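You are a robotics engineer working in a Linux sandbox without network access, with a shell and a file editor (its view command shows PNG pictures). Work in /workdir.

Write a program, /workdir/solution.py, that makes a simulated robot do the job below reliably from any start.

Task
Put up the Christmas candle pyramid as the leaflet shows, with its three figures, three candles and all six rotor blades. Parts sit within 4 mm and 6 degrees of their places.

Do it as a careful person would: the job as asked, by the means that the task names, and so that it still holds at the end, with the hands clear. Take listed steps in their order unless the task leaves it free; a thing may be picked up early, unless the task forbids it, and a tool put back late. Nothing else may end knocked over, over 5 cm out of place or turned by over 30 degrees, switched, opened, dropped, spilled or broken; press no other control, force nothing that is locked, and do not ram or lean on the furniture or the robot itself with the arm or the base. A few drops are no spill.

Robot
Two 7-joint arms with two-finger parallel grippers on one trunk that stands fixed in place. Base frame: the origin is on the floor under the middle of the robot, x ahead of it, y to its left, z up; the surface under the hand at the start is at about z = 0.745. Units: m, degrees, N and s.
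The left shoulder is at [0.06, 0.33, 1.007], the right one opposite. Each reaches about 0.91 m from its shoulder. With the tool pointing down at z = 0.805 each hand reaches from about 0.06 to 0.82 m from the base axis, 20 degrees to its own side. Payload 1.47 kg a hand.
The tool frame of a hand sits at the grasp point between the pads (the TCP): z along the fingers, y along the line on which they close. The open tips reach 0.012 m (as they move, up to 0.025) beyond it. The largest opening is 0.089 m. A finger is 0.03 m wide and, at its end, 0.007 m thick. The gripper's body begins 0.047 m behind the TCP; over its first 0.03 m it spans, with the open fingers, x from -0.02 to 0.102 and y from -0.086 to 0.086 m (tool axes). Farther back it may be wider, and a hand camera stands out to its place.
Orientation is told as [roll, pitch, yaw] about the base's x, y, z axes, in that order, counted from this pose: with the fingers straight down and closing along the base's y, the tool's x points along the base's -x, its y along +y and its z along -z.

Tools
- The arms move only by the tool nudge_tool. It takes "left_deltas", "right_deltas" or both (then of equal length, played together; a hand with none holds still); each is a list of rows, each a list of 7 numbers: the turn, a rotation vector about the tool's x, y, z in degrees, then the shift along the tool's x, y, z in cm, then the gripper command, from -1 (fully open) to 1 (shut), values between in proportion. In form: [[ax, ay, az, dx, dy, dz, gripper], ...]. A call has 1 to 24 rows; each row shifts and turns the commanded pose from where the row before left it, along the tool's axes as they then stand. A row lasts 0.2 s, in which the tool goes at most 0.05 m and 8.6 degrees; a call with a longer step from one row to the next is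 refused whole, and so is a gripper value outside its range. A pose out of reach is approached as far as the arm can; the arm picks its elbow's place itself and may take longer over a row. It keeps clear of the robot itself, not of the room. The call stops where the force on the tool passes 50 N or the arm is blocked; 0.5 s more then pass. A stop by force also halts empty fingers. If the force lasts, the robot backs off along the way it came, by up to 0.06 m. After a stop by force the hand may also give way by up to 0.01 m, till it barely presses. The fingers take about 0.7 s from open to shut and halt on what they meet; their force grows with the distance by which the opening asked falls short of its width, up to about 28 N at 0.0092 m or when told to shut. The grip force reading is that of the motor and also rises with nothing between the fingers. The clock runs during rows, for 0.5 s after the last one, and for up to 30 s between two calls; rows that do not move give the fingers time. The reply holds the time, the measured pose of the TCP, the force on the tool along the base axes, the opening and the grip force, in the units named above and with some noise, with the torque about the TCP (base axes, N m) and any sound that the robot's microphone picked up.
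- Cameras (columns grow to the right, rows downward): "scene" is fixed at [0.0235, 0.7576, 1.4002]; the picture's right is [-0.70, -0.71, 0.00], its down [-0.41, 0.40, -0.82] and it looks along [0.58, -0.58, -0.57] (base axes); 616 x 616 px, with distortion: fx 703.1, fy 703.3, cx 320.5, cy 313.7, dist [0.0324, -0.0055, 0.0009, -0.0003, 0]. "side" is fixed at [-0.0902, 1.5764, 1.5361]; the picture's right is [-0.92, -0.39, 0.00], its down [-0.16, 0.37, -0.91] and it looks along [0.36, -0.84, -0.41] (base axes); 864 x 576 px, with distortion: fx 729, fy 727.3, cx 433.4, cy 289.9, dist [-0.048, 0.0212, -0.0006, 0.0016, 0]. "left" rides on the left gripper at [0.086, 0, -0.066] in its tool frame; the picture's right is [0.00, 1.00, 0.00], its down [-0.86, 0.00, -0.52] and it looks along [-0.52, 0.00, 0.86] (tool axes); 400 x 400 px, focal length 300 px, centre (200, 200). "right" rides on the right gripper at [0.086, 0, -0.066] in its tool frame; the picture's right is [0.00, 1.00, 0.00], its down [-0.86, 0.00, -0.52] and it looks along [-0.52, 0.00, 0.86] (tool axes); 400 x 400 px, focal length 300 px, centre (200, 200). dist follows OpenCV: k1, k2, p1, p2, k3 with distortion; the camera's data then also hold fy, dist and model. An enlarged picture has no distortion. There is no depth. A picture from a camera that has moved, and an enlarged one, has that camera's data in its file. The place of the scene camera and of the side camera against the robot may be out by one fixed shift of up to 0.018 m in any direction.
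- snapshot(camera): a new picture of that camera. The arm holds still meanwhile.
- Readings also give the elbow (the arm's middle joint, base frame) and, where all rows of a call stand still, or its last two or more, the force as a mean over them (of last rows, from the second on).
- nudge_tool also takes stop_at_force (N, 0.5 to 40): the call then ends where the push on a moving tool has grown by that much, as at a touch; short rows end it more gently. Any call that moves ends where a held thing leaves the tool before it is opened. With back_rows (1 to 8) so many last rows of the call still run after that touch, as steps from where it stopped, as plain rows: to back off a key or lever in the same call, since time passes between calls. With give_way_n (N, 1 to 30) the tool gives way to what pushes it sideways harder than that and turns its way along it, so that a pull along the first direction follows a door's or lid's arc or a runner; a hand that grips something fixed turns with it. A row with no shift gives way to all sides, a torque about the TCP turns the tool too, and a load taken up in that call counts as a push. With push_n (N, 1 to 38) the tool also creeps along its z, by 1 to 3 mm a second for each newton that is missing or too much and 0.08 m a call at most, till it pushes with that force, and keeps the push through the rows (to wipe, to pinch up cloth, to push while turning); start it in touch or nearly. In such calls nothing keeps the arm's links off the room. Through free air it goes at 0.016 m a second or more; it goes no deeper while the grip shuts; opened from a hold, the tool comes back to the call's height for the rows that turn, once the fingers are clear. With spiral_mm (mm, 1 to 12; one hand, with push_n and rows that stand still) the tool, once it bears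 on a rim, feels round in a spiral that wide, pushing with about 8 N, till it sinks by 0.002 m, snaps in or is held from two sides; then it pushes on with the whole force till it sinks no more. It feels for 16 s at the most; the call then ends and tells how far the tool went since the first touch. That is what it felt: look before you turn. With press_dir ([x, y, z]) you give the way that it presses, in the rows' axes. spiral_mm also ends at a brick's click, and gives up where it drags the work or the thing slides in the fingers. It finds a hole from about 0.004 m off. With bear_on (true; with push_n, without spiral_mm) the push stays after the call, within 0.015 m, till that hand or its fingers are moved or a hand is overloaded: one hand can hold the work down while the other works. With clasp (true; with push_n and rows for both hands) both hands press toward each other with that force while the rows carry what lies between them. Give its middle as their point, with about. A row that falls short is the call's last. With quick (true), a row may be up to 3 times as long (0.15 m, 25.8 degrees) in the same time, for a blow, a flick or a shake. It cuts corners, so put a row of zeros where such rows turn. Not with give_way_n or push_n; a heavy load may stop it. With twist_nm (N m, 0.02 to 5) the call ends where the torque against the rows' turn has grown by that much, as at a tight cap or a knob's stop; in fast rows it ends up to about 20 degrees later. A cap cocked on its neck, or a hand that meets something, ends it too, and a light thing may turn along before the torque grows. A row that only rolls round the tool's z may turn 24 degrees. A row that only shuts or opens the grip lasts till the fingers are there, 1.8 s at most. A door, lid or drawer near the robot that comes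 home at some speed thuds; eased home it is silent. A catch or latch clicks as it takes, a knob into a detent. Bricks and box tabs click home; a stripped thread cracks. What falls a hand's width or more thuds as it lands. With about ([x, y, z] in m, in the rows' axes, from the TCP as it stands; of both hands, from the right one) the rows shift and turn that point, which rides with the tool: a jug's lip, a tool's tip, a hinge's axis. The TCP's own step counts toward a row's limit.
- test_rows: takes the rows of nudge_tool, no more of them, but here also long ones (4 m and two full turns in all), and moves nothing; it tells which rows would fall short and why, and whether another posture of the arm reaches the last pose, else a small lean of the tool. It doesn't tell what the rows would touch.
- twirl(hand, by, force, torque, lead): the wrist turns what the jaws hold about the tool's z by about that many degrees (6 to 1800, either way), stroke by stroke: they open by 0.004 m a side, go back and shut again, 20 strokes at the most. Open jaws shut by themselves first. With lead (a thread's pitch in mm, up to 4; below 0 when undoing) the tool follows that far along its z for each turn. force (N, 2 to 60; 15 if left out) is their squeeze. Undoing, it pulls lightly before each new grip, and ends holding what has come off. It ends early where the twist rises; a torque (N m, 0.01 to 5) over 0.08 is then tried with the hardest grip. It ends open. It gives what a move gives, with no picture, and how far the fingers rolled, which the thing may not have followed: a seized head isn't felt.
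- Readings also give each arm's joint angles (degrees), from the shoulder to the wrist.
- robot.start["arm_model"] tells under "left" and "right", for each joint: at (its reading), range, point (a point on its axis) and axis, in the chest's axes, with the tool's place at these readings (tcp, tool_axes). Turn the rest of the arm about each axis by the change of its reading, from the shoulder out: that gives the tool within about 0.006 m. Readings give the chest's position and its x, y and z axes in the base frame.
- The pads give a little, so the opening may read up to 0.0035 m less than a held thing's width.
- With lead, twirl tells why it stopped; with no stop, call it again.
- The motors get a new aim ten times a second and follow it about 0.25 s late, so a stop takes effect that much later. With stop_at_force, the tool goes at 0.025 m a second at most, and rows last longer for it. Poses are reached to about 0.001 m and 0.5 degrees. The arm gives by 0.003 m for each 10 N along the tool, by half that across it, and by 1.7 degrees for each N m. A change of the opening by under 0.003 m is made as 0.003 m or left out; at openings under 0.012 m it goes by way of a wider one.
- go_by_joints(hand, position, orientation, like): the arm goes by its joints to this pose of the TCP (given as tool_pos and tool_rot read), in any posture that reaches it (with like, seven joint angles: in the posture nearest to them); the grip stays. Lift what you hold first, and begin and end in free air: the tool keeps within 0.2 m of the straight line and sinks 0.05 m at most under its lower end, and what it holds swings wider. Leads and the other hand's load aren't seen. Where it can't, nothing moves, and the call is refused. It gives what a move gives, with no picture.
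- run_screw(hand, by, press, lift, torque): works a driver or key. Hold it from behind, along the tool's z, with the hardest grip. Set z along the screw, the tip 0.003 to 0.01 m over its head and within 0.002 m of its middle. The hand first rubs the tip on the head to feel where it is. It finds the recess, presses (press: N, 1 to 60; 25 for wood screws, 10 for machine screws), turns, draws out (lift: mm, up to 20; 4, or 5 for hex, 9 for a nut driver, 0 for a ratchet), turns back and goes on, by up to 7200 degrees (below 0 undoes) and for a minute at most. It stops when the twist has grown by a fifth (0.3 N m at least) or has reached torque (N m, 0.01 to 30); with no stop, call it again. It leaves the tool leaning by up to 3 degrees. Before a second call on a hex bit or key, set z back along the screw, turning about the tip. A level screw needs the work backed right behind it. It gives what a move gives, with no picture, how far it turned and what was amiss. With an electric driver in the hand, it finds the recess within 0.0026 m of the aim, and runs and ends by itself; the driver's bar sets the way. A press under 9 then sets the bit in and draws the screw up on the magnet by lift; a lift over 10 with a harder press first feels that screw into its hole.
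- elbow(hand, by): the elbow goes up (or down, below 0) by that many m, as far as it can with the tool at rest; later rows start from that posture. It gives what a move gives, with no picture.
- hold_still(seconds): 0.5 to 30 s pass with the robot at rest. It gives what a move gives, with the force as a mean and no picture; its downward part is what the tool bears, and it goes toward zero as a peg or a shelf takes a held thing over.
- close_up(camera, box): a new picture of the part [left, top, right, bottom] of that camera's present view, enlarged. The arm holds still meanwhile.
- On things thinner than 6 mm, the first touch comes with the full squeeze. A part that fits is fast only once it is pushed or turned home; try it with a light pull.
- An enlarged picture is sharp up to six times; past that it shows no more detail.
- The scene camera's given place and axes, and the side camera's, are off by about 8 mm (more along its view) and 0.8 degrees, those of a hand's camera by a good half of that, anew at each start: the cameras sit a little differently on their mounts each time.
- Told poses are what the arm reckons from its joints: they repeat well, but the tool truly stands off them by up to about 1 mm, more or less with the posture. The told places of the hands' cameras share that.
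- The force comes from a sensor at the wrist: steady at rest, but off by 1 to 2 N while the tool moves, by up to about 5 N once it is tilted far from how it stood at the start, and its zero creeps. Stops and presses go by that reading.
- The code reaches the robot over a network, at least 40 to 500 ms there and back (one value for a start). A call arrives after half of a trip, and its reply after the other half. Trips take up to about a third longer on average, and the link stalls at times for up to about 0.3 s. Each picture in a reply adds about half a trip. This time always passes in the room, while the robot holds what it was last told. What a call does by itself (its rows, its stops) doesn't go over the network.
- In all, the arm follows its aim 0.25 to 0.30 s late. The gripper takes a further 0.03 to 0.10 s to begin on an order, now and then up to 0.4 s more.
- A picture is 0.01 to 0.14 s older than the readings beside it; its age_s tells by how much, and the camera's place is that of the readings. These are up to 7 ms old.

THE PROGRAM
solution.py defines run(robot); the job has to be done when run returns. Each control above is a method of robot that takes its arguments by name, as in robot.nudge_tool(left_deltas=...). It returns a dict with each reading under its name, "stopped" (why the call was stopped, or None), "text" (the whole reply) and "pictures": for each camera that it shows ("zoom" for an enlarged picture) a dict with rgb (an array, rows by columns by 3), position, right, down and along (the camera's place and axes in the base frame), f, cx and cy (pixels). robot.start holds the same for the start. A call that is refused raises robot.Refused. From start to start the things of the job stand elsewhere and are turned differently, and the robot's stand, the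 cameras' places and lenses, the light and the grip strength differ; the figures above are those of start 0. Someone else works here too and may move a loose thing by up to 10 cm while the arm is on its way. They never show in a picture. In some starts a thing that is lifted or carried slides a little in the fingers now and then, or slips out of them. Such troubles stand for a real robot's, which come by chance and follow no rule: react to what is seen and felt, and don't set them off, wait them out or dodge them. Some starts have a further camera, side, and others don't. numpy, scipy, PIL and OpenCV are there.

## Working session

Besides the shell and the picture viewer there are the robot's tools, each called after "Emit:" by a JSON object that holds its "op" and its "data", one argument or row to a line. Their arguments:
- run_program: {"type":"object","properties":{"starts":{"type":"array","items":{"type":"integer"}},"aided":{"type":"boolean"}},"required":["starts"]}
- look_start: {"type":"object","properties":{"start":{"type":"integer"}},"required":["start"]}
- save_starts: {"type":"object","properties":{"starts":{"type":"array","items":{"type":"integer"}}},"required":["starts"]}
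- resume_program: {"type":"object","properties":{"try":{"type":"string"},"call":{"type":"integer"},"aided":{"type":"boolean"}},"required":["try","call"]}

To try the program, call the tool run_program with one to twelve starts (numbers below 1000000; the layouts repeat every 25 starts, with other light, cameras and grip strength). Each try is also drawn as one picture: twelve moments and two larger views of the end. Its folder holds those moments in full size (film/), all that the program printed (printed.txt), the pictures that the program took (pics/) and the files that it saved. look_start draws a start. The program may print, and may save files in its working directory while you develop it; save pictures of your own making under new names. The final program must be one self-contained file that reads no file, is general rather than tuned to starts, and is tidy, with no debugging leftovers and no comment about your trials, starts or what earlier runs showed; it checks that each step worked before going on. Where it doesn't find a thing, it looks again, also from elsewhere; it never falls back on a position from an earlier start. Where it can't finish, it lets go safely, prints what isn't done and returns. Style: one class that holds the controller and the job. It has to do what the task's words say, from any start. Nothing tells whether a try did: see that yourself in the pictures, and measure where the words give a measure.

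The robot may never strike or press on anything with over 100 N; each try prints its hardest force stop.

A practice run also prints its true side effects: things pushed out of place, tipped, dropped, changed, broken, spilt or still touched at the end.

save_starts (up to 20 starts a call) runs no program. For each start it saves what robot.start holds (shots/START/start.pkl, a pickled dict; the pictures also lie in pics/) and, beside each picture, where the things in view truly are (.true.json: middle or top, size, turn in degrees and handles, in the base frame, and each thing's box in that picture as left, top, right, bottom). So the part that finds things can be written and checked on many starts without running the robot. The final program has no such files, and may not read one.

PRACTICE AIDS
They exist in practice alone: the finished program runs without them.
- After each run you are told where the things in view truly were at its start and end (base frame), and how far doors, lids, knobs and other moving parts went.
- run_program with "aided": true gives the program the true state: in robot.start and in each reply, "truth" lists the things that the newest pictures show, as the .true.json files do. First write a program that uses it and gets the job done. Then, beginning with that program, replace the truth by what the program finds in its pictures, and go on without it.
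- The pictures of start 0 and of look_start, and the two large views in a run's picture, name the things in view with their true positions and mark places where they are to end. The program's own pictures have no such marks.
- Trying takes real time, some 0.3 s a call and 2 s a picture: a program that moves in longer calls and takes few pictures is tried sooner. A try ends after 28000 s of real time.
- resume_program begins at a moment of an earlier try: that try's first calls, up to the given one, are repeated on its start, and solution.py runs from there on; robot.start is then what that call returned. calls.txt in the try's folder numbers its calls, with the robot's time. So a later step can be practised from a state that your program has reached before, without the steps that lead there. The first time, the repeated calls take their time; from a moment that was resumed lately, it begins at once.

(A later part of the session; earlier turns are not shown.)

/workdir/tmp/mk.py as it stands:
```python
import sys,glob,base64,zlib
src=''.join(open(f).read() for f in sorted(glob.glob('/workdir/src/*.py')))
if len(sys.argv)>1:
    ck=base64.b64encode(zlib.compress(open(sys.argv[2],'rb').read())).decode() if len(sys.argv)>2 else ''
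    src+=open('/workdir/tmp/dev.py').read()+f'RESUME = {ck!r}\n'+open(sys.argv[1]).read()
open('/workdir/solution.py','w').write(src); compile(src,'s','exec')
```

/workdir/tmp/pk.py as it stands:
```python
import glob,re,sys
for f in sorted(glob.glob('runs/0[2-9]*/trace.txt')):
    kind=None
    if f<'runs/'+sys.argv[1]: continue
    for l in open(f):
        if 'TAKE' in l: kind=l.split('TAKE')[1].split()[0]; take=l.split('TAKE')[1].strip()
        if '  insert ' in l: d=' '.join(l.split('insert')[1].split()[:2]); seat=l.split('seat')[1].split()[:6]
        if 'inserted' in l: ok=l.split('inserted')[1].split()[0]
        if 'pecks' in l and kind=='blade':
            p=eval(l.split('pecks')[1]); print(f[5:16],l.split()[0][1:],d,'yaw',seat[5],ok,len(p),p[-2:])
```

```bash
cd /workdir; cat src/e_job.py | sed -n 861,1170p; cat tmp/m1.py
```

```text
        thing.gripped = inverse(self.tool(hand)) @ thing.pose
        thing.gripped[1, 3] -= apply(thing.gripped @ plan.grip, PADS[:3, 3])[1]
        thing.in_hand, thing.width, thing.stop, thing.origin = thing.gripped, plan.width, plan.stop, thing.pose
        thing.tries, self.held[hand] = 0, thing
        self.lift(hand, idle)

    def lift(self, hand, idle):
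        """Lifts the gripped part; if its peg binds, so that the tray's weight hangs on it, sets it back."""
        load, start = self.held[hand], self.aim[hand]
        most = 1.1 + 0.2 * load.failures + 0.7 * (load.kind == "turntable")
        for rise in (5 * MM, LIFT - 5 * MM):
            if not self.slide(hand, rise * UP, 3 * MM, touch=15) or (idle - self.force(hand)) @ UP > most:
                self.glide(hand, start @ shift(0, 0, MM), 2 * MM, touch=4)
                self.release(hand)
                raise Setback(f"the {load.kind} is caught")

    def release(self, hand):
        load = self.held[hand]
        load.pose, self.held[hand] = self.load_pose(hand), None
        self.let_go(hand, load, load.width)

    def resting_places(self, load, attitude):
        """Sets of poses in which to leave a held part, from the best to the last resort."""
        yield [load.origin if load.stop is None else load.stop]
        for rise, way in product((0, 0.012, 0.025), (LYING.get(load.kind, np.eye(4)), attitude)):
            yield [shift(0, 0, rise) @ pose for pose in self.stopovers(load, way)]

    def put_down(self, hand):
        """Sets the held part on its stop-over, or else where it came from or on any free place."""
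        load = self.held[hand]
        for poses in filter(None, self.resting_places(load, self.load_pose(hand))):
            choice = self.best_hold(hand, poses, np.zeros(len(poses)), LIFT)
            if choice is not None and self.reach(hand, shift(0, 0, LIFT) @ choice):
                break
        else:
            raise Setback(f"there is no place for the {load.kind}")
        if self.slide(hand, (0.008 - LIFT) * UP, 4 * MM, touch=4):
            self.slide(hand, -0.011 * UP, MM, touch=3)
        self.release(hand)
        load.moves += 1
        if load.kind == "blade" and abs(load.pose[2, 0]) > 0.6:
            self.lose(load)

    def insert(self, hand, goal):
        """Feels the held part into its seat, where goal is its pose; False if it found no way in."""
        load, axis, across = self.held[hand], goal[:3, 2], self.tool(hand)[:3, 1]
        depth, spacing = SEATS[load.kind].depth, (1.1 if load.kind == "blade" else 2.0) * MM
        # The camera is less sure along its line of sight than across it, so most tries lie that way.
        ways = spacing * np.array([unit(np.cross(across, axis)), unit(across - (across @ axis) * axis)])
        spots = sorted(product(range(-4, 5), range(-2, 3)), key=lambda spot: spot[0] ** 2 + 3 * spot[1] ** 2)

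        def offset():
            return (self.load_pose(hand) - goal)[:3, 3]

        rim = depth
        for spot in spots[:5 + 4 * load.tries]:
            self.slide(hand, (rim + 2.5 * MM - offset() @ axis) * axis, 2 * MM, touch=4)
            miss = offset() - (offset() @ axis) * axis - spot @ ways
            if norm(miss) > 0.3 * MM:
                self.slide(hand, -0.85 * miss)
            self.slide(hand, -(offset() @ axis + 5 * MM) * axis, MM, touch=3.5)
            if offset() @ axis < rim - depth / 2:
                self.slide(hand, -(max(offset() @ axis, 0) + 5 * MM) * axis, MM, touch=7)
                return True
            rim = np.clip(offset() @ axis, rim, depth + 2 * MM)
        self.slide(hand, (SEATS[load.kind].free + 0.015 - offset() @ axis) * axis, 3 * MM)
        return False

    def choose_seat(self, hand):
        """The pose on its holder for the held part; None if the grip allows none."""
        load = self.held[hand]
        holder, seats, extras = self.seat_costs(load.kind)
        tool = self.best_hold(hand, [holder.pose @ seat for seat in seats], extras, SEATS[load.kind].free + 0.02)
        return None if tool is None else inverse(holder.pose) @ tool @ load.in_hand

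    def place(self, hand, seat):
        """Brings the held part to its place, looking on the way, sets it in and checks it."""
        load = self.held[hand]
        holder, free = self.all_of(SEATS[load.kind].holder)[0], SEATS[load.kind].free
        pegs = self.all_of("pillar") if load.kind == "yoke" else []

        def hover(height):
            return holder.pose @ seat @ shift(0, 0, free + height) @ inverse(load.in_hand)

        def mouth(radius):
            ring = around(66, 10, 3) if pegs else around(radius, free / MM, 8)
            return (holder.pose @ seat @ np.array(ring))[:, :3, 3]

        def outline():
            return apply(self.load_pose(hand), thinned(load.shape.skin, load.shape.radius / 4))

        self.move(hand, self.outlook(hand, hover(0.035), mouth(8), [holder, *pegs], hover(0.01), (0, -25, 25)))
        views = [self.picture(hand)]
        if not self.locate_holder(holder, views):
            self.find_plinth()
            if load.tries and holder.parent:
                self.check_assembly()
            raise Setback(f"the {holder.kind} is not where it was")
        grip_view = self.picture(hand, outline(), 30)
        if not self.check_grip(grip_view) or load.tries:
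            views += self.side_views(hand, np.vstack([outline(), mouth(12)]))
            self.measure_grip([grip_view, *views[1:]])
        seat = self.choose_seat(hand)
        if seat is None:
            raise Setback(f"the {load.kind} can't be set in with this grip")
        self.move(hand, self.outlook(hand, hover(0.012), mouth(8), [holder, *pegs], self.tool(hand)))
        views.append(self.picture(hand, mouth(30)))
        if self.locate(holder, views, PLAY[holder.kind], pegs) < SEEN:
            raise Setback(f"the {holder.kind} can't be made out")
        self.move(hand, hover(0.007))
        views.append(self.picture(hand, np.vstack([mouth(15), outline()])))
        self.check_grip(views[-1])
        self.locate(holder, views, np.multiply(PLAY[holder.kind], 0.5), pegs)
        self.glide(hand, hover(0.004), 2 * MM, touch=4)
        if not self.insert(hand, holder.pose @ seat):
            raise Setback(f"the {load.kind} did not go in")
        self.release(hand)
        self.verify(hand, load, holder, seat)

    def verify(self, hand, thing, holder, seat):
        """Checks that a thing has stayed in its place."""
        thing.pose = holder.pose @ seat
        shown = [thing, holder] if thing.kind == "blade" else [thing]
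        view = self.picture(hand, np.vstack([apply(part.pose, part.shape.skin) for part in shown]))
        if thing.kind == "blade":
            thing.parent, thing.seat, thing.pose = holder, seat, thing.pose @ DROOP
            if not (self.locate_holder(holder, [view]) and self.is_home(thing, [view])):
                self.check_rotor()
        elif not self.is_home(thing, [view]):
            self.look_again(thing)

    def is_home(self, thing, views, slack=0.0):
        """Whether the views show a thing that was set in its place all the way in."""
        pose, support = fit([(view, thing.shape, np.eye(4)) for view in views], thing.pose, (0.7, 0.7, 2.5, 3, 3, 3),
                            thing.pose, self.surroundings(thing))
        before, thing.pose, thing.parent = (thing.pose, thing.parent), pose, None
        if support > SEEN and self.note_if_seated(thing, slack):
            return True
        thing.pose, thing.parent = before
        return False

    def look_again(self, thing):
        """Measures a thing anew from two sides."""
        middle = apply(thing.pose, thing.shape.middle)
        views = self.survey([(middle, 0.16 + thing.shape.radius, 20, side) for side in (35, -35)])
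        if thing.parent and thing.parent.kind in ("turntable", "hub"):
            self.locate_holder(thing.parent, views)
        if self.locate(thing, views, (2.5, 2.5, 2.5, 5, 5, 5)) < SEEN:
            self.lose(thing)
            self.shaken = True
            raise Setback(f"the {thing.kind} is not where it should be")
        if not self.children(thing):
            thing.parent = None
            self.note_if_seated(thing)

    # ------------------------------------------------------------ the job

    def get_ready(self):
        """Raises the hands and checks their cameras."""
        for hand in HANDS:
            self.slide(hand, max(0, 1.08 - self.tool(hand)[2, 3]) * UP, 0.04)
        for hand, outward in (("right", -1), ("left", 1)):
            self.clear_for(hand)
            results = []
            for side in (10, 25, -5, 40):
                if not results or results[-1][1] < 0.68:
                    self.go_to(hand, [shift(0.58, outward * 0.2, 1.05) @ leaning(-outward * side, 48)])
                    results.append(self.calibrate(hand))
            self.mount_error[hand] = max(results, key=lambda result: result[1])[0]

    def deliver(self, hand):
        """Sets the held part in if it is due and the grip allows it, else puts it down."""
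        load = self.busy_with = self.held[hand]
        seat = self.choose_seat(hand) if load.stop is None and load.tries < 3 and load.kind in self.due() else None
        try:
            if seat is None:
                self.put_down(hand)
            else:
                self.place(hand, seat)
        finally:
            load.tries += 1

    def line_up(self, blade):
        """Turns the rotor if that makes a blade easier to set in; tells whether it did."""
        hub = self.all_of("hub")[0]
        angle = int(np.clip(self.best_spin(hub, blade), -90, 90)) if blade.spins < 4 else 0
        plan = angle and self.plan_spin(hub, angle)
        if plan:
            blade.spins += 1
            self.spin(plan, angle)
        return bool(plan)

    def fetch(self, loose):
        """Takes one of the parts that are due: awkward ones first, while there is a choice of places."""
        loose.sort(key=lambda thing: (self.is_covered(thing), thing.failures // 2, -round(tilt(thing.pose) / 20)))
        for thing in loose:
            self.busy_with = thing
            if thing.kind == "blade" and not self.seat_under(thing) and self.line_up(thing):
                return
            plan = self.plan(thing)
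            if plan:
                self.take(plan)
                return
        thing = self.busy_with = loose[0]
        self.look_again(thing)
        if not thing.parent and not self.plan(thing):
            self.shove(thing)
        raise Setback(f"no grip suited the {thing.kind} as it lay")

    def check_rotor(self):
        """Looks over the rotor, and closely at any blade that seems amiss."""
        hub = self.all_of("hub")[0]
        views = self.survey([(hub.pose[:3, 3], 0.33, 20, side) for side in (35, -35)])
        if not self.locate_holder(hub, views):
            self.look_again(hub)
        for blade in self.children(hub):
            known = blade.pose
            if self.is_home(blade, views, 2.5 * MM):
                blade.pose = known
            else:
                self.look_again(blade)

    def check_assembly(self):
        """Looks over all that has been put up, and closely at any part that should show but doesn't."""
        plinth = self.all_of("plinth")[0]
        views = self.survey([(plinth.pose[:3, 3] + 0.05 * UP, 0.36, 35, side) for side in (40, -40)])
        self.locate(plinth, views, PLAY["plinth"])
        for holder in self.all_of("turntable"):
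            if holder.parent:
                self.locate_holder(holder, views)
        for part in self.family(plinth)[1:]:
            if part.kind == "hub":
                self.check_rotor()
            elif part.kind != "blade" and self.shows(views, part, 120):
                sights = [(view, part.shape, np.eye(4)) for view in views]
                if fit(sights, part.pose, (1.5, 1.5, 1.5, 2, 2, 2), others=self.surroundings(part))[1] < 0.7 * SEEN:
                    self.look_again(part)

    def advance(self):
        """Takes the next step of the job."""
        holding, self.busy_with = [hand for hand in HANDS if self.held[hand]], None
        loose = [thing for thing in self.all_of(*self.due()) if not thing.parent]
        can_go_on = loose and not self.clues and not set(self.missing()) & set(FIXTURES)
        if holding:
            self.deliver(holding[0])
        elif self.missing() and not (can_go_on and self.vain_searches >= 2):
            self.search()
        elif loose and self.shaken and self.children(self.all_of("plinth")[0]):
            self.shaken = False
            self.check_assembly()
        elif loose:
            self.fetch(loose)
        else:
            self.final_checks += 1
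            if self.final_checks <= 2:
                self.check_assembly()
            self.finished = not self.due()

    def recover(self):
        """After a setback: counts it against the thing in hand, and lifts the hands out of tight spots."""
        if self.busy_with:
            self.busy_with.failures += 1
        for hand in HANDS:
            if self.room(hand, self.joints(hand)[None])[0] < 5 * MM:
                self.slide(hand, 0.02 * UP, 4 * MM, touch=5)

    def build(self):
        setbacks = 0
        for _ in range(250):
            if self.finished or setbacks >= 40 or self.vain_searches >= 5:
                break
            try:
                self.advance()
            except (Setback, self.robot.Refused) as setback:
                print(f"Setback: {setback}.")
                setbacks += 1
                with suppress(Setback):
                    self.recover()

    def leave(self):
        """Lets go of whatever is still held, and takes the hands clear."""
        for hand in HANDS:
            with suppress(Setback):
                if self.held[hand]:
                    self.put_down(hand)
            with suppress(Setback):
                if self.held[hand]:
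                    self.slide(hand, (TABLE - self.tool(hand)[2, 3]) * UP, 4 * MM, touch=3)
                    self.release(hand)
        for hand in HANDS:
            with suppress(Setback):
                self.park(hand)

    def run(self):
        try:
            with suppress(Setback):
                self.get_ready()
            self.build()
        finally:
            self.leave()
            undone = [f"{self.to_do(kind)} x {kind}" for kinds in ORDER for kind in kinds if self.to_do(kind)]
            print("Not done: " + ", ".join(undone) if undone else "The pyramid is up.")


def run(robot):
    PyramidBuilder(robot).run()
def main(b):
    b.run()
```

```bash
cd /workdir; python3 tmp/mk.py tmp/m1.py && cp -r src tmp/src_027
```

```text
(no output)
```

Emit:
{"op": "run_program", "data": {
  "starts": [66,57,51,29],
  "aided": true
}}

```text
start 66: the program ran to its end; ended at 1384 s after 811 calls; force stops 0; side effects: none; picture: runs/027_start66/film.png
truly, at the start (base frame, m): pyramid plinth middle [0.576, 0.018, 0.76], turned -77.0 degrees; turntable middle [0.658, 0.203, 0.768], turned -90.0 degrees; wooden snowman middle [0.734, -0.267, 0.78], turned 36.0 degrees; wooden fir middle [0.546, -0.296, 0.782], turned -90.0 degrees; wooden fir middle [0.546, -0.378, 0.782], turned -90.0 degrees; slim red candle middle [0.532, -0.137, 0.772], turned -54.0 degrees; turned pillar middle [0.75, 0.365, 0.815], turned -90.0 degrees; slim red candle middle [0.647, -0.133, 0.772], turned 44.0 degrees; turned pillar middle [0.75, 0.305, 0.815], turned -90.0 degrees; slim red candle middle [0.546, -0.337, 0.778], turned -90.0 degrees; turned pillar middle [0.75, 0.245, 0.815], turned -90.0 degrees; pyramid shaft middle [0.75, 0.185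, 0.812], turned -90.0 degrees; three-armed yoke middle [0.616, 0.35, 0.755], turned -73.0 degrees; rotor hub middle [0.562, 0.195, 0.774], turned -90.0 degrees; rotor blade middle [0.798, -0.151, 0.753], turned 91.0 degrees; rotor blade middle [0.837, -0.328, 0.752], turned 88.0 degrees
truly, at the end (base frame, m): pyramid plinth middle [0.576, 0.018, 0.76], turned -77.0 degrees; turntable middle [0.577, 0.018, 0.78], turned -93.0 degrees; wooden snowman middle [0.545, 0.02, 0.795], turned 29.0 degrees; wooden fir middle [0.595, 0.045, 0.796], turned -154.0 degrees; wooden fir middle [0.591, -0.011, 0.796], turned -48.0 degrees; slim red candle middle [0.599, 0.092, 0.79], turned 18.0 degrees; turned pillar middle [0.641, 0.032, 0.813], turned -107.0 degrees; slim red candle middle [0.501, 0.002, 0.79], turned 47.0 degrees; turned pillar middle [0.556, -0.045, 0.814], turned -92.0 degrees; slim red candle middle [0.629, -0.039, 0.79], turned -107.0 degrees; turned pillar middle [0.531, 0.066, 0.814], turned -92.0 degrees; pyramid shaft middle [0.577, 0.018, 0.838], turned -92.0 degrees; three-armed yoke middle [0.593, 0.021, 0.87], turned -78.0 degrees; rotor hub middle [0.577, 0.019, 0.912], turned -77.0 degrees; rotor blade middle [0.592, -0.044, 0.904], turned -77.0 degrees; rotor blade middle [0.515, 0.037, 0.903], turned 163.0 degrees
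Setback: the blade lies otherwise than it seemed.
The pyramid is up.

start 57: the program ran to its end; ended at 1623 s after 891 calls; force stops 0; side effects: none; picture: runs/027_start57/film.png
truly, at the start (base frame, m): pyramid plinth middle [0.702, 0.008, 0.76], turned 170.0 degrees; turntable middle [0.658, 0.203, 0.768], turned -90.0 degrees; wooden snowman middle [0.546, -0.213, 0.781], turned -90.0 degrees; wooden fir middle [0.522, -0.312, 0.781], turned 87.0 degrees; wooden fir middle [0.513, -0.439, 0.756], turned 173.0 degrees; slim red candle middle [0.722, -0.133, 0.772], turned 125.0 degrees; turned pillar middle [0.75, 0.365, 0.815], turned -90.0 degrees; slim red candle middle [0.546, -0.255, 0.778], turned -90.0 degrees; turned pillar middle [0.75, 0.305, 0.815], turned -90.0 degrees; slim red candle middle [0.505, -0.35, 0.772], turned 63.0 degrees; turned pillar middle [0.75, 0.245, 0.815], turned -90.0 degrees; pyramid shaft middle [0.75, 0.185, 0.812], turned -90.0 degrees; three-armed yoke middle [0.605, 0.323, 0.755], turned -90.0 degrees; rotor hub middle [0.562, 0.195, 0.774], turned -90.0 degrees; rotor blade middle [0.748, -0.213, 0.767], turned -90.0 degrees; rotor blade middle [0.748, -0.335, 0.767], turned -90.0 degrees
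truly, at the end (base frame, m): pyramid plinth middle [0.702, 0.008, 0.76], turned 170.0 degrees; turntable middle [0.702, 0.008, 0.78], turned -153.0 degrees; wooden snowman middle [0.685, -0.019, 0.795], turned 27.0 degrees; wooden fir middle [0.687, 0.037, 0.796], turned -78.0 degrees; wooden fir middle [0.734, 0.007, 0.796], turned -79.0 degrees; slim red candle middle [0.76, -0.042, 0.79], turned 130.0 degrees; turned pillar middle [0.651, 0.05, 0.813], turned -100.0 degrees; slim red candle middle [0.63, -0.019, 0.79], turned -131.0 degrees; turned pillar middle [0.69, -0.057, 0.814], turned -115.0 degrees; slim red candle middle [0.715, 0.084, 0.79], turned -14.0 degrees; turned pillar middle [0.763, 0.031, 0.814], turned -116.0 degrees; pyramid shaft middle [0.702, 0.008, 0.838], turned -93.0 degrees; three-armed yoke middle [0.717, 0.013, 0.87], turned -70.0 degrees; rotor hub middle [0.702, 0.009, 0.912], turned 133.0 degrees; rotor blade middle [0.684, -0.052, 0.904], turned -107.0 degrees; rotor blade middle [0.765, 0.023, 0.903], turned 13.0 degrees
Setback: the pillar did not go in.
Setback: the blade can't be set in with this grip.
Setback: the fingers did not close on the blade.
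Setback: the blade is not where it was.
Setback: the blade is not where it was.
The pyramid is up.

start 51: the program ran to its end; ended at 1606 s after 867 calls; force stops 0; side effects: none; picture: runs/027_start51/film.png
truly, at the start (base frame, m): pyramid plinth middle [0.686, -0.045, 0.76], turned -102.0 degrees; turntable middle [0.63, 0.154, 0.768], turned -91.0 degrees; wooden snowman middle [0.455, -0.416, 0.774], turned -153.0 degrees; wooden fir middle [0.496, -0.346, 0.782], turned -90.0 degrees; wooden fir middle [0.505, -0.532, 0.756], turned -7.0 degrees; slim red candle middle [0.676, -0.381, 0.778], turned -118.0 degrees; turned pillar middle [0.724, 0.315, 0.815], turned -91.0 degrees; slim red candle middle [0.496, -0.305, 0.778], turned -90.0 degrees; turned pillar middle [0.723, 0.255, 0.815], turned -91.0 degrees; slim red candle middle [0.674, -0.464, 0.772], turned -30.0 degrees; turned pillar middle [0.722, 0.195, 0.815], turned -91.0 degrees; pyramid shaft middle [0.721, 0.135, 0.812], turned -91.0 degrees; three-armed yoke middle [0.604, 0.314, 0.755], turned 55.0 degrees; rotor hub middle [0.534, 0.176, 0.774], turned -3.0 degrees; rotor blade middle [0.715, -0.232, 0.765], turned 93.0 degrees; rotor blade middle [0.788, -0.401, 0.752], turned 126.0 degrees
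truly, at the end (base frame, m): pyramid plinth middle [0.686, -0.045, 0.76], turned -102.0 degrees; turntable middle [0.687, -0.045, 0.78], turned -170.0 degrees; wooden snowman middle [0.662, -0.065, 0.795], turned 144.0 degrees; wooden fir middle [0.716, -0.056, 0.796], turned 24.0 degrees; wooden fir middle [0.681, -0.013, 0.796], turned 136.0 degrees; slim red candle middle [0.71, -0.118, 0.79], turned -135.0 degrees; turned pillar middle [0.642, -0.094, 0.814], turned -92.0 degrees; slim red candle middle [0.611, -0.029, 0.79], turned -102.0 degrees; turned pillar middle [0.666, 0.018, 0.814], turned -101.0 degrees; slim red candle middle [0.737, 0.013, 0.79], turned 4.0 degrees; turned pillar middle [0.751, -0.058, 0.813], turned -102.0 degrees; pyramid shaft middle [0.686, -0.045, 0.838], turned -96.0 degrees; three-armed yoke middle [0.703, -0.048, 0.87], turned -102.0 degrees; rotor hub middle [0.686, -0.044, 0.912], turned 82.0 degrees; rotor blade middle [0.737, -0.084, 0.904], turned -38.0 degrees; rotor blade middle [0.636, -0.005, 0.903], turned 142.0 degrees
Setback: the blade can't be set in with this grip.
Setback: the blade is not where it was.
The pyramid is up.

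start 29: the program ran to its end; ended at 1615 s after 901 calls; force stops 0; side effects: none; picture: runs/027_start29/film.png
truly, at the start (base frame, m): pyramid plinth middle [0.681, 0.05, 0.76], turned -21.0 degrees; turntable middle [0.608, 0.253, 0.768], turned -90.0 degrees; wooden snowman middle [0.496, -0.163, 0.781], turned -90.0 degrees; wooden fir middle [0.435, -0.241, 0.756], turned -92.0 degrees; wooden fir middle [0.496, -0.328, 0.782], turned -90.0 degrees; slim red candle middle [0.496, -0.122, 0.778], turned -90.0 degrees; turned pillar middle [0.7, 0.415, 0.815], turned -90.0 degrees; slim red candle middle [0.457, -0.193, 0.772], turned 77.0 degrees; turned pillar middle [0.7, 0.355, 0.815], turned -90.0 degrees; slim red candle middle [0.496, -0.287, 0.778], turned -90.0 degrees; turned pillar middle [0.7, 0.295, 0.815], turned -90.0 degrees; pyramid shaft middle [0.7, 0.235, 0.812], turned -90.0 degrees; three-armed yoke middle [0.555, 0.373, 0.755], turned -90.0 degrees; rotor hub middle [0.512, 0.245, 0.774], turned -90.0 degrees; rotor blade middle [0.799, -0.318, 0.752], turned -33.0 degrees; rotor blade middle [0.698, -0.285, 0.767], turned -90.0 degrees
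truly, at the end (base frame, m): pyramid plinth middle [0.681, 0.05, 0.76], turned -21.0 degrees; turntable middle [0.682, 0.049, 0.78], turned -98.0 degrees; wooden snowman middle [0.694, 0.02, 0.795], turned -83.0 degrees; wooden fir middle [0.701, 0.075, 0.796], turned -5.0 degrees; wooden fir middle [0.65, 0.054, 0.796], turned 145.0 degrees; slim red candle middle [0.654, -0.022, 0.79], turned -141.0 degrees; turned pillar middle [0.616, 0.04, 0.813], turned -112.0 degrees; slim red candle middle [0.758, 0.061, 0.79], turned -8.0 degrees; turned pillar middle [0.706, 0.111, 0.813], turned -96.0 degrees; slim red candle middle [0.634, 0.109, 0.79], turned -157.0 degrees; turned pillar middle [0.722, -0.002, 0.814], turned -111.0 degrees; pyramid shaft middle [0.681, 0.05, 0.838], turned -96.0 degrees; three-armed yoke middle [0.692, 0.036, 0.87], turned -142.0 degrees; rotor hub middle [0.681, 0.05, 0.912], turned -38.0 degrees; rotor blade middle [0.74, 0.074, 0.904], turned 22.0 degrees; rotor blade middle [0.732, 0.01, 0.904], turned -38.0 degrees
Setback: the pillar did not go in.
Setback: the yoke is not where it was.
Setback: the blade did not go in.
Setback: the blade did not go in.
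The pyramid is up.
```

View /workdir/runs/027_start57/film.png

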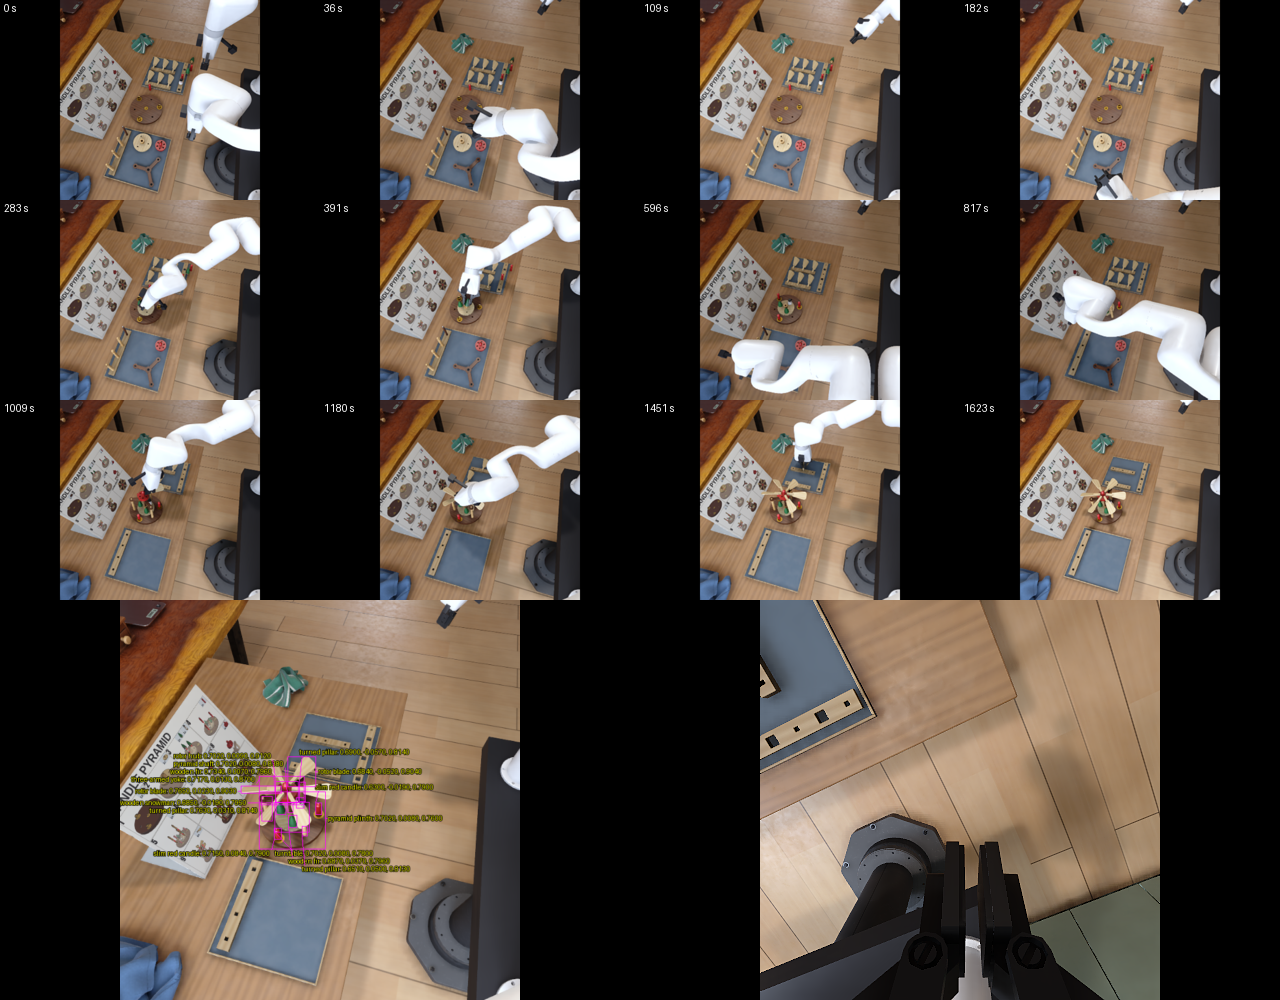

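```bash
cd /workdir; cat tmp/tv.sh; for r in 66 57 51 29; do echo == $r; grep -n "SETBACK\|SHOVE\|PUTDOWN\|SOUND\|LOSE\|SLID\|MEASURED\|REFUSED\|CHECK\|^.* end" runs/027_start$r/trace.txt | cut -c1-170; done; python3 tmp/pk.py 027
```

```text
#!/bin/bash
# tv.sh RUN from to [pattern to drop]
awk -v a=$2 -v b=$3 '{n=substr($1,2)+0; if(n>=a&&n<=b) print}' /workdir/runs/$1/trace.txt | grep -v "${4:-zzzz}" | sed -E 's/^\[([0-9]+) [0-9]+s c[0-9]+\] +/\1 /; s/stop nudge_tool stopped in (row [0-9]+) \([a-z]+ hand\): the force on the tool changed by[a-z ]*/touch \1 /; s/ +/ /g' | cut -c1-${W:-170}
== 66
160:[240 723s c122]   SLID?
296:[427 1093s c149]   SLID?
377:[518 1238s c166]   SLID?
411:[542 1281s c173]    REFUSED go_by_joints it found no way there; nothing moved {'position': [0.727, -0.169, 0.993], 'orientation': [40.978, 42.126, -140.288], 'like': 
458:[572 1352s c190] SETBACK in take : the blade lies otherwise than it seemed
466:[583 1376s c198] PUTDOWN blade
477:[605 1416s c204] PUTDOWN blade
488:[623 1451s c211] PUTDOWN blade
498:[640 1484s c218] PUTDOWN blade
527:[667 1542s c231]   SLID?
619:[730 1689s c262]   SLID?
626:[738 1704s c264]   MEASURED 2 0.4 -0.7 -1.0 0.5 -1.0 0.9
701:[784 1826s c292] CHECK ASSEMBLY
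715:[796 1849s c298] CHECK ROTOR
741:[810 1885s c308] end
== 57
127:[210 706s c114]   SLID?
134:[220 737s c116]   MEASURED 2 1.8 -1.9 -0.2 -3.2 -0.4 -0.1
234:[368 1068s c135] SETBACK in place : the pillar did not go in
245:[379 1090s c138]   MEASURED 2 -0.5 1.3 0.8 0.2 0.2 -0.1
496:[646 1561s c203]   SLID?
543:[678 1631s c216]   SLID?
587:[706 1696s c229]   SLID?
594:[716 1717s c231]   MEASURED 2 0.5 1.9 -2.9 1.5 -1.5 0.3
595:[716 1717s c231] SETBACK in place : the blade can't be set in with this grip
596:[716 1717s c231] PUTDOWN blade
608:[753 1787s c241] SETBACK in take : the fingers did not close on the blade
633:[774 1828s c250]   SLID?
659:[791 1873s c259] LOSE blade
660:[791 1873s c259] SETBACK in take : the blade is not where it was
675:[815 1923s c272] PUTDOWN blade
680:[826 1949s c276] LOSE blade
681:[826 1949s c276] SETBACK in take : the blade is not where it was
736:[867 2050s c303] CHECK ASSEMBLY
748:[877 2070s c309] CHECK ROTOR
774:[891 2114s c323] end
== 51
47:[103 435s c103]   SLID?
54:[111 466s c105]   MEASURED 2 -0.6 -0.5 -5.2 0.8 -1.3 0.6
87:[155 580s c111]   SLID?
94:[163 611s c113]   MEASURED 2 0.8 0.8 -2.5 -0.6 -0.9 1.5
168:[261 851s c128]   SLID?
175:[273 888s c131]   MEASURED 2 -0.3 0.0 -0.8 -0.4 2.0 0.3
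476:[636 1558s c202]   SLID?
520:[667 1631s c216]   SLID?
527:[675 1649s c218]   MEASURED 2 -0.2 -0.4 0.1 -1.2 20.7 -1.1
528:[675 1649s c218] SETBACK in place : the blade can't be set in with this grip
529:[675 1649s c218] PUTDOWN blade
555:[703 1712s c229]   SLID?
562:[711 1730s c232]   MEASURED 2 0.5 -0.9 -1.4 -1.5 1.9 -0.6
598:[741 1822s c257] PUTDOWN blade
602:[756 1849s c260] LOSE blade
603:[756 1849s c260] SETBACK in take : the blade is not where it was
704:[839 2047s c302] CHECK ASSEMBLY
719:[853 2074s c310] CHECK ROTOR
744:[867 2120s c325] end
== 29
87:[165 578s c121]   SLID?
118:[195 655s c126]   SLID?
144:[227 736s c131]   SLID?
151:[235 761s c134]   MEASURED 2 -0.1 -1.5 0.7 -1.0 3.3 0.3
300:[444 1173s c163] SETBACK in place : the pillar did not go in
310:[455 1191s c166]   MEASURED 2 0.3 -0.2 0.4 0.1 -0.3 0.1
343:[491 1244s c173]   SLID?
358:[507 1272s c176] LOSE yoke
359:[507 1272s c176] SETBACK in take : the yoke is not where it was
438:[607 1451s c202]   SLID?
449:[624 1487s c202] SETBACK in place : the blade did not go in
472:[635 1513s c209]   MEASURED 2 2.1 0.1 -1.9 -0.6 -1.6 -0.6
555:[698 1651s c234] PUTDOWN blade
678:[788 1849s c271]   SLID?
685:[796 1867s c274]   MEASURED 1 5.3 0.5 -2.6 0.5 -14.9 -1.6
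689:[800 1874s c274]   SLID?
699:[817 1918s c275] SETBACK in place : the blade did not go in
722:[828 1951s c283]   MEASURED 2 -4.6 0.2 0.1 -0.3 11.2 0.3
795:[873 2057s c307] CHECK ASSEMBLY
809:[887 2083s c314] CHECK ROTOR
834:[901 2128s c329] end
027_start29 624 az20 lean16 yaw -158.2 False 5 [[-0.1, -0.4, 10.3], [0.6, 0.6, 10.4]]
027_start29 646 az18 lean18 yaw -157.8 True 2 [[0.5, -0.1, -1.3], [-0.8, 0.3, -1.7]]
027_start29 681 az20 lean40 yaw 23.0 True 2 [[0.4, -0.1, 2.6], [1.2, -0.3, 1.9]]
027_start29 736 az82 lean35 yaw 82.4 True 2 [[0.1, -0.1, -1.2], [0.1, -0.3, -2.5]]
027_start29 763 az84 lean40 yaw -97.5 True 2 [[0.5, -0.2, -1.6], [-0.1, 0.2, -2.2]]
027_start29 817 az-35 lean60 yaw 142.9 False 5 [[1.0, -1.5, 7.4], [-0.3, 0.2, 7.4]]
027_start29 838 az-38 lean49 yaw 141.4 True 2 [[-0.9, -0.2, -3.1], [-0.3, -0.4, -6.4]]
027_start29 870 az-38 lean40 yaw -38.2 True 2 [[1.2, 0.5, -0.7], [1.7, 0.5, -2.0]]
027_start51 577 az22 lean16 yaw -155.3 True 4 [[0.8, -0.0, -1.0], [0.1, -0.1, -1.9]]
027_start51 610 az24 lean20 yaw 23.4 True 2 [[1.3, 0.2, -0.7], [1.8, -0.3, -1.2]]
027_start51 640 az85 lean45 yaw -96.7 True 2 [[0.1, 0.6, 0.3], [0.4, 0.5, -1.0]]
027_start51 723 az84 lean52 yaw 82.8 True 2 [[0.6, -0.3, 0.6], [0.8, -0.7, 0.1]]
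027_start51 801 az-38 lean46 yaw 142.5 True 2 [[-0.4, -0.6, 0.4], [0.2, -0.9, -1.9]]
027_start51 836 az-41 lean40 yaw -38.0 True 2 [[1.0, 0.1, -0.4], [1.7, 0.2, -1.6]]
027_start57 581 az42 lean15 yaw -137.2 True 2 [[-1.5, 0.0, 0.6], [-2.0, 0.2, 0.0]]
027_start57 617 az49 lean22 yaw 42.5 True 2 [[0.6, 0.6, -0.1], [2.1, 0.6, -0.6]]
027_start57 650 az-17 lean45 yaw 162.9 True 2 [[-0.4, -0.6, 1.2], [0.0, -0.6, -1.0]]
027_start57 683 az-20 lean41 yaw -17.1 True 2 [[-0.2, 0.2, 0.3], [0.5, 0.5, -1.2]]
027_start57 778 az74 lean45 yaw -106.8 True 2 [[0.2, -0.6, -1.4], [0.0, 0.5, -2.2]]
027_start57 864 az75 lean43 yaw 72.6 True 2 [[-0.5, 0.2, -0.1], [0.1, -0.1, -1.4]]
027_start66 523 az-16 lean5 yaw 161.6 True 2 [[0.0, 0.3, 3.7], [0.0, -0.7, 2.1]]
027_start66 560 az-18 lean31 yaw -18.7 True 2 [[0.3, 0.9, 1.6], [0.9, 1.8, 1.0]]
027_start66 672 az99 lean26 yaw -78.4 True 2 [[-1.4, 0.6, -0.3], [-0.8, 1.4, -0.8]]
027_start66 708 az104 lean41 yaw 103.9 True 2 [[-0.8, 0.3, 0.1], [-0.8, -1.0, -0.5]]
027_start66 746 az43 lean36 yaw -135.9 True 2 [[0.0, -0.0, 0.1], [-1.0, 0.6, -0.3]]
027_start66 781 az45 lean42 yaw 43.7 True 2 [[0.2, -0.3, 1.2], [1.1, -0.3, -0.7]]
```

```bash
cd /workdir; W=190 tmp/tv.sh 027_start66 562 675 'detect\|appraise'
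```

```text
563 fit#248 hub p [127] sup 0.26 by [ 0.5 -2.5 0.3] [ 0.4 -2.3 -2.5] -> 577.9 16.1 889.6 -1.9 5.8 98.6
563 fit#249 hub p [127] sup 0.19 by [ 2.1 -3. -0.2] [3.3 1. 3.1] -> 577.9 16.6 889.0 -0.4 2.5 124.3
563 fit#250 hub p [127] sup 0.19 by [ 2.3 -1. 0.3] [-0.8 0.6 -1.1] -> 577.9 16.5 889.5 1.5 5.8 140.4
563 fit#251 hub p [127] sup 0.63 by [ 4.4 -1.2 0.4] [2.7 5.3 0.1] -> 578.0 17.2 889.5 -0.4 -0.1 161.4
563 fit#252 hub p [127] sup 0.26 by [2.9 0.6 0.9] [-1.3 1. 1.1] -> 578.4 16.9 890.2 1.7 4.7 -177.4
563 fit#253 hub p [127] sup 0.21 by [2.6 1.7 0.3] [-2.6 0.2 -1.1] -> 578.6 17.0 889.5 2.8 4.7 -159.5
563 fit#254 hub p [127] sup 0.23 by [2.1 2.1 0. ] [-2.9 0.5 4.5] -> 578.3 17.1 889.2 2.2 3.4 -134.0
563 fit#255 hub p [127] sup 0.30 by [ 0.4 -0.3 -0.8] [-0.6 -0.4 -6.8] -> 577.8 16.8 887.9 -0.3 0.7 94.6
563 fit#256 hub p [127] sup 0.20 by [ 0.5 -0.5 -0.2] [-0.2 0. -0. ] -> 577.7 16.8 888.6 0.1 0.1 121.3
563 fit#257 hub p [127] sup 0.21 by [ 0.6 -0.3 -0.2] [-0.1 0.1 -0.5] -> 577.8 17.0 888.6 0.2 0.0 140.9
563 fit#258 hub p [127] sup 0.64 by [ 1. -0.3 1. ] [0.6 0.2 0. ] -> 578.1 17.3 889.8 -0.5 -0.4 161.4
563 fit#259 hub p [127] sup 0.25 by [ 0.5 -0.1 0.6] [-0.3 -0.3 1.7] -> 577.7 17.1 889.3 0.3 0.3 -177.0
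563 fit#260 hub p [127] sup 0.22 by [ 0.5 -0.3 -0.3] [-0.3 -0.3 1.6] -> 577.7 16.9 888.5 0.4 0.2 -157.1
563 fit#261 hub p [127] sup 0.27 by [ 0.4 -0.1 0.3] [-0.3 -0.6 5.5] -> 577.8 17.0 889.1 0.6 0.2 -133.1
563 fit#262 blade p [127] sup 0.90 by [0. 0.1 0.2] [ 0.8 -0.2 -0.3] -> 595.3 11.7 904.0 1.3 4.4 -18.9
563 VERIFIED blade True
563 TAKE blade 801.4 -196.0 755.4 -23.4 6.9 91.6 right cost 4.7 w9 s2 az57 lean35 
570 fit#263 blade p [128] sup 0.94 by [-2.5 0.1 -0.1] [-1. 0.6 -0.2] -> 798.8 -195.8 756.1 -22.8 7.9 91.5
572 fit#264 blade p [128, 129] sup 0.91 by [-0.3 0.2 0.2] [0.6 0. 0.2] -> 798.6 -195.6 755.8 -22.8 7.3 91.7
572 fit#265 blade p [128, 129] sup 0.91 by [-0. 0. 0.] [-0. 0. -0.] -> 798.6 -195.6 755.8 -22.8 7.3 91.7
572 fit#266 blade p [128, 129] sup 0.81 by [-0.1 0.4 0.1] [-1. -0.6 -0.3] -> 794.1 -194.0 766.2 156.7 8.3 91.3
572 SETBACK in take : the blade lies otherwise than it seemed
572 TAKE blade 798.6 -195.6 755.8 -22.8 7.3 91.7 right cost 12.8 w9 s2 az23 lean24 STOP 783.9 -98.0 758.4 -32.0 10.0 135.0
575 fit#267 blade p [130] sup 0.94 by [ 0.3 -0.2 0.8] [-1.3 0.2 -0.5] -> 798.5 -195.7 757.6 -22.6 8.5 91.2
577 fit#268 blade p [130, 131] sup 0.89 by [ 0.2 -0.1 -1.2] [ 0.9 -0.3 0.5] -> 799.0 -195.8 755.7 -22.9 7.6 91.6
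577 fit#269 blade p [130, 131] sup 0.89 by [ 0. 0. -0.1] [ 0. -0. 0.] -> 799.0 -195.8 755.6 -22.9 7.6 91.6
577 fit#270 blade p [130, 131] sup 0.81 by [ 0.1 -0.1 -0.1] [0.4 0.2 0.2] -> 795.1 -194.9 764.8 157.3 7.2 91.8
583 dF [0. 0.1 0. ]
583 lifted gap 0.0091 F [ 0. -0.3 0.5]
583 PUTDOWN blade
588 touch row 11 [[-0.2, -0.3, 2.0]]
588 letgo gap 0.0091 F [-0.2 -0.3 2. ]
590 TAKE blade 783.9 -97.1 757.2 -32.1 9.7 135.1 right cost 5.3 w9 s4 az-4 lean47 
597 fit#271 blade p [132] sup 0.87 by [ 1.1 -1.5 -0.9] [ 3.2 -0.6 0. ] -> 785.0 -98.7 755.0 -34.8 8.0 134.7
597 fit#272 blade p [132] sup 0.86 by [ 0.1 -0.2 -0. ] [ 0.1 -0.2 -0. ] -> 785.1 -98.9 755.4 -35.0 8.1 134.7
599 fit#273 blade p [132, 133] sup 0.88 by [-0.2 -0.1 0.1] [-1.2 1. -0. ] -> 785.0 -98.9 755.6 -33.4 8.2 134.9
599 fit#274 blade p [132, 133] sup 0.88 by [-0. -0. 0.] [-0.1 0.1 -0. ] -> 785.0 -98.9 755.7 -33.3 8.2 134.9
599 fit#275 blade p [132, 133] sup 0.76 by [ 0. -0.1 0.1] [-0.1 0.1 -0.1] -> 780.1 -102.1 764.3 146.7 8.2 134.9
605 dF [-0.1 0.1 -0.3]
605 lifted gap 0.0091 F [-0.4 -0.2 0.5]
605 PUTDOWN blade
608 touch row 11 [[-0.1, -0.3, 1.5]]
608 letgo gap 0.0091 F [-0.1 -0.3 1.5]
610 TAKE blade 784.9 -97.9 755.7 -33.4 8.3 134.9 right cost 6.0 w9 s4 az-2 lean47 
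615 fit#276 blade p [134] sup 0.86 by [-0.5 -0.6 -0.5] [ 1.4 -0.8 -0.2] -> 784.2 -98.7 754.8 -35.0 7.9 134.5
615 fit#277 blade p [134] sup 0.86 by [ 0.1 -0.2 0. ] [-0.1 -0.2 -0.1] -> 784.3 -98.9 755.5 -35.1 8.1 134.4
617 fit#278 blade p [134, 135] sup 0.87 by [-0.2 -0.1 0.8] [-1.7 0.7 -0.3] -> 784.0 -99.0 756.8 -33.4 8.8 134.4
617 fit#279 blade p [134, 135] sup 0.86 by [-0. -0. 0.] [-0.1 0. -0. ] -> 784.0 -99.1 756.9 -33.3 8.8 134.4
617 fit#280 blade p [134, 135] sup 0.75 by [-0.1 0.1 -0. ] [-0.1 -0.1 -0.1] -> 778.8 -102.1 765.5 146.6 9.0 134.3
623 dF [ 0.5 0. -0.3]
623 lifted gap 0.0091 F [ 0. -0.6 0.7]
623 PUTDOWN blade
626 touch row 11 [[0.2, -0.4, 1.7]]
626 letgo gap 0.0091 F [ 0.2 -0.4 1.7]
628 TAKE blade 784.5 -98.7 757.3 -33.4 8.9 134.4 right cost 5.6 w9 s4 az-3 lean47 
632 fit#281 blade p [136] sup 0.87 by [-0.4 -0.1 -1. ] [ 1.5 -0.6 0.2] -> 784.1 -98.8 755.9 -34.8 8.2 134.4
634 fit#282 blade p [136, 137] sup 0.89 by [-0.2 0. 0.2] [-1.5 0.8 -0.3] -> 783.9 -98.8 756.4 -33.2 8.7 134.3
634 fit#283 blade p [136, 137] sup 0.89 by [ 0. -0. 0.] [-0.1 0. -0. ] -> 783.9 -98.9 756.4 -33.1 8.7 134.3
634 fit#284 blade p [136, 137] sup 0.79 by [-0. 0. -0.] [-0.1 0. -0.1] -> 778.8 -101.9 765.0 146.9 8.7 134.2
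640 dF [-0.1 0.1 -0.6]
640 lifted gap 0.0091 F [-0.2 -0.5 0.5]
640 PUTDOWN blade
643 touch row 11 [[-0.3, -0.7, 1.8]]
643 letgo gap 0.0091 F [-0.3 -0.7 1.8]
645 TAKE blade 784.1 -98.2 756.5 -33.1 8.5 134.2 right cost 5.8 w9 s4 az-3 lean47 
649 fit#285 blade p [138] sup 0.87 by [-0.4 0. -0.7] [ 1.5 -0.9 1. ] -> 784.3 -97.7 755.4 -34.8 8.1 135.0
651 fit#286 blade p [138, 139] sup 0.87 by [-0.1 -0.2 0.5] [-1.1 0.5 -0.1] -> 784.2 -97.8 756.3 -33.7 8.5 135.1
651 fit#287 blade p [138, 139] sup 0.87 by [-0. -0. 0.] [-0. 0. -0.] -> 784.2 -97.8 756.3 -33.6 8.5 135.1
651 fit#288 blade p [138, 139] sup 0.74 by [ 0. -0.1 0.1] [-0. -0. -0.] -> 779.2 -101.1 765.0 146.3 8.5 135.1
657 dF [0.3 0.4 0. ]
657 lifted gap 0.0091 F [ 0.1 -0.5 0.8]
662 fit#289 hub p [140] sup 0.32 by [-1.6 1.7 -0.2] [-0.6 0.8 0.1] -> 575.7 18.0 889.6 0.4 0.1 101.5
662 fit#290 hub p [140] sup 0.21 by [-2.8 0.8 -0.8] [ 2.1 -2.3 0.5] -> 576.0 18.4 889.0 -3.6 -0.9 121.9
662 fit#291 hub p [140] sup 0.26 by [-2.2 1.3 -0.2] [-0.6 0.1 1. ] -> 575.8 18.1 889.5 0.1 -0.0 142.4
662 fit#292 hub p [140] sup 0.74 by [-2.4 1.2 -0.1] [-1. -0.1 0.1] -> 575.7 18.0 889.7 0.4 0.0 161.4
662 fit#293 hub p [140] sup 0.21 by [-2.3 1.6 -0.1] [ 2.2 -0.6 0.9] -> 576.0 20.1 889.7 -2.7 0.4 -177.8
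662 fit#294 hub p [140] sup 0.23 by [-2.2 0.6 -0.7] [-0.2 -0.8 2.8] -> 575.9 18.3 889.1 0.0 0.3 -155.8
662 fit#295 hub p [140] sup 0.26 by [-2.2 0.1 -0.4] [-0.2 -0.6 0.8] -> 575.7 18.0 889.4 0.1 -0.1 -137.9
662 fit#296 hub p [140] sup 0.33 by [-1.4 0.8 0.6] [-0.3 0.5 0.1] -> 575.7 18.0 889.4 0.5 0.2 101.4
662 fit#297 hub p [140] sup 0.23 by [-2.5 0.2 -0.3] [ 1.5 -3.4 0.3] -> 576.2 18.2 888.5 -3.7 0.5 121.6
662 fit#298 hub p [140] sup 0.26 by [-1.3 0.8 0.1] [-0.2 -0. 1. ] -> 575.9 18.0 888.9 0.2 0.1 142.3
662 fit#299 hub p [140] sup 0.74 by [-1.4 0.9 0.8] [-0.4 0.2 0.1] -> 575.7 18.0 889.5 0.4 -0.0 161.4
662 fit#300 hub p [140] sup 0.23 by [-1.4 1.1 0.1] [0.3 0.1 2.3] -> 575.7 18.5 888.9 -0.3 -0.1 -176.4
662 fit#301 hub p [140] sup 0.23 by [-1.3 1. -0.1] [ 0.1 -0.1 2.8] -> 575.9 18.3 888.7 0.0 0.2 -155.8
662 fit#302 hub p [140] sup 0.27 by [-1.4 0.8 0.1] [ 0. -0.1 1. ] -> 575.8 18.1 888.9 0.0 0.1 -137.6
663 fit#303 blade p [141] sup 0.66 by [-0.8 0.7 -0.7] [0.6 0.5 0.5] -> 565.6 -38.8 949.1 -0.5 1.3 -77.9
663 fit#304 blade p [141] sup 0.65 by [-0.4 -0.3 -6.6] [5.6 1.2 0.7] -> 565.8 -39.8 947.3 -0.2 6.4 -77.8
665 fit#305 hub p [140, 142] sup 0.77 by [ 0. -0.2 -0.6] [ 0.4 -0.1 0.1] -> 575.7 18.0 888.9 0.0 -0.0 161.5
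667 fit#306 blade p [143] sup 0.35 by [-1.9 -0.2 0.1] [-0.4 1.6 -1.5] -> 579.9 -0.5 920.9 -1.3 -1.0 -80.8
667 fit#307 blade p [143] sup 0.69 by [-0.7 -0.7 -7.6] [5.5 2.1 0.8] -> 579.5 -1.2 918.0 -0.7 5.0 -78.5
667 SLID?
667 fit#308 hub p [140, 142, 143] sup 0.75 by [ 0. -0.1 0.1] [ 0.1 -0. 0.1] -> 575.8 18.0 888.9 -0.1 -0.1 161.6
668 insert az99 lean26 seat 579.4 0.4 902.9 -0.0 0.1 -78.4 from 1.0 0.4 14.6 0.1 0.2 -0.1 F [ 0.4 -0.6 1.1]
671 touch row 18 [[0.4, -0.9, 1.7]]
672 inserted True -0.8 1.4 -0.8 0.2 0.5 -0.1 F [ 0.6 -1. 6. ]
672 pecks [[-1.4, 0.6, -0.3], [-0.8, 1.4, -0.8]]
672 letgo gap 0.0088 F [ 0.6 -1. 6. ]
675 fit#309 hub p [144] sup 0.37 by [-1.4 -2.5 -0.4] [-0.4 -0.4 2.1] -> 575.9 16.2 888.5 -0.4 0.4 103.7
675 fit#310 hub p [144] sup 0.23 by [-1.5 -2.2 0.1] [ 0.4 -0.8 6.1] -> 575.4 16.8 889.1 -1.0 0.0 127.7
675 fit#311 hub p [144] sup 0.21 by [ 0.5 -1.5 0.2] [-0.4 4.3 3.7] -> 574.9 16.8 889.2 2.7 -3.3 145.2
675 fit#312 hub p [144] sup 0.70 by [ 0.4 -2.4 1.3] [3.6 1.9 2.1] -> 575.3 17.1 890.4 -3.0 -2.9 163.8
675 fit#313 hub p [144] sup 0.22 by [ 0.6 -1. -0.7] [1.6 2.5 0.7] -> 575.2 17.2 888.3 -1.8 -2.5 -177.6
675 fit#314 hub p [144] sup 0.16 by [-0.4 0.4 -0.2] [-2.7 -0.8 -4.9] -> 575.5 16.2 888.8 2.7 -0.2 -163.3
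675 fit#315 hub p [144] sup 0.35 by [ 0.2 -1.2 0.2] [6.1 0.8 2.2] -> 575.7 17.6 889.3 -5.2 3.4 -136.3
675 fit#316 hub p [144] sup 0.36 by [2.1 1.2 0.9] [1.7 2.6 3.4] -> 576.0 17.3 889.7 -2.9 -5.1 105.0
675 fit#317 hub p [144] sup 0.23 by [0.7 2.2 0.5] [0.3 1.8 5.3] -> 575.6 17.1 889.3 -3.7 -4.1 127.0
675 fit#318 hub p [144] sup 0.22 by [-0.4 3. 0.9] [-0.4 2.5 3.6] -> 575.2 17.3 889.7 -3.2 -4.7 145.3
675 fit#319 hub p [144] sup 0.69 by [-2. 3.3 1.2] [-0.3 0.8 2.1] -> 575.3 17.5 890.0 -4.4 -3.5 163.8
675 fit#320 hub p [144] sup 0.19 by [ 0.4 0.2 -0.4] [-2.2 -3.5 2.8] -> 580.5 14.0 888.3 -2.5 0.6 -175.5
675 fit#321 hub p [144] sup 0.15 by [-1.9 0.7 -0.6] [-0.1 2.3 1.1] -> 576.6 16.0 888.3 -5.7 -5.0 -157.0
675 fit#322 hub p [144] sup 0.19 by [ 0.4 -0.6 0.4] [0.7 1. 0.7] -> 580.0 15.9 889.2 -6.2 -3.1 -137.5
675 fit#323 hub p [144] sup 0.69 by [ 0.1 -0.2 0. ] [ 1.4 0.2 -0.1] -> 575.3 17.5 889.8 -4.3 -3.5 163.8
675 fit#324 blade p [144] sup 0.84 by [ 0.1 -0. 0.8] [0.8 0.5 0.4] -> 580.0 -1.3 903.5 -1.2 10.4 -76.1
675 VERIFIED blade True
675 TAKE blade 682.5 -288.9 765.5 -0.9 2.3 -90.2 right cost 3.4 w9 s4 az-92 lean33 
```

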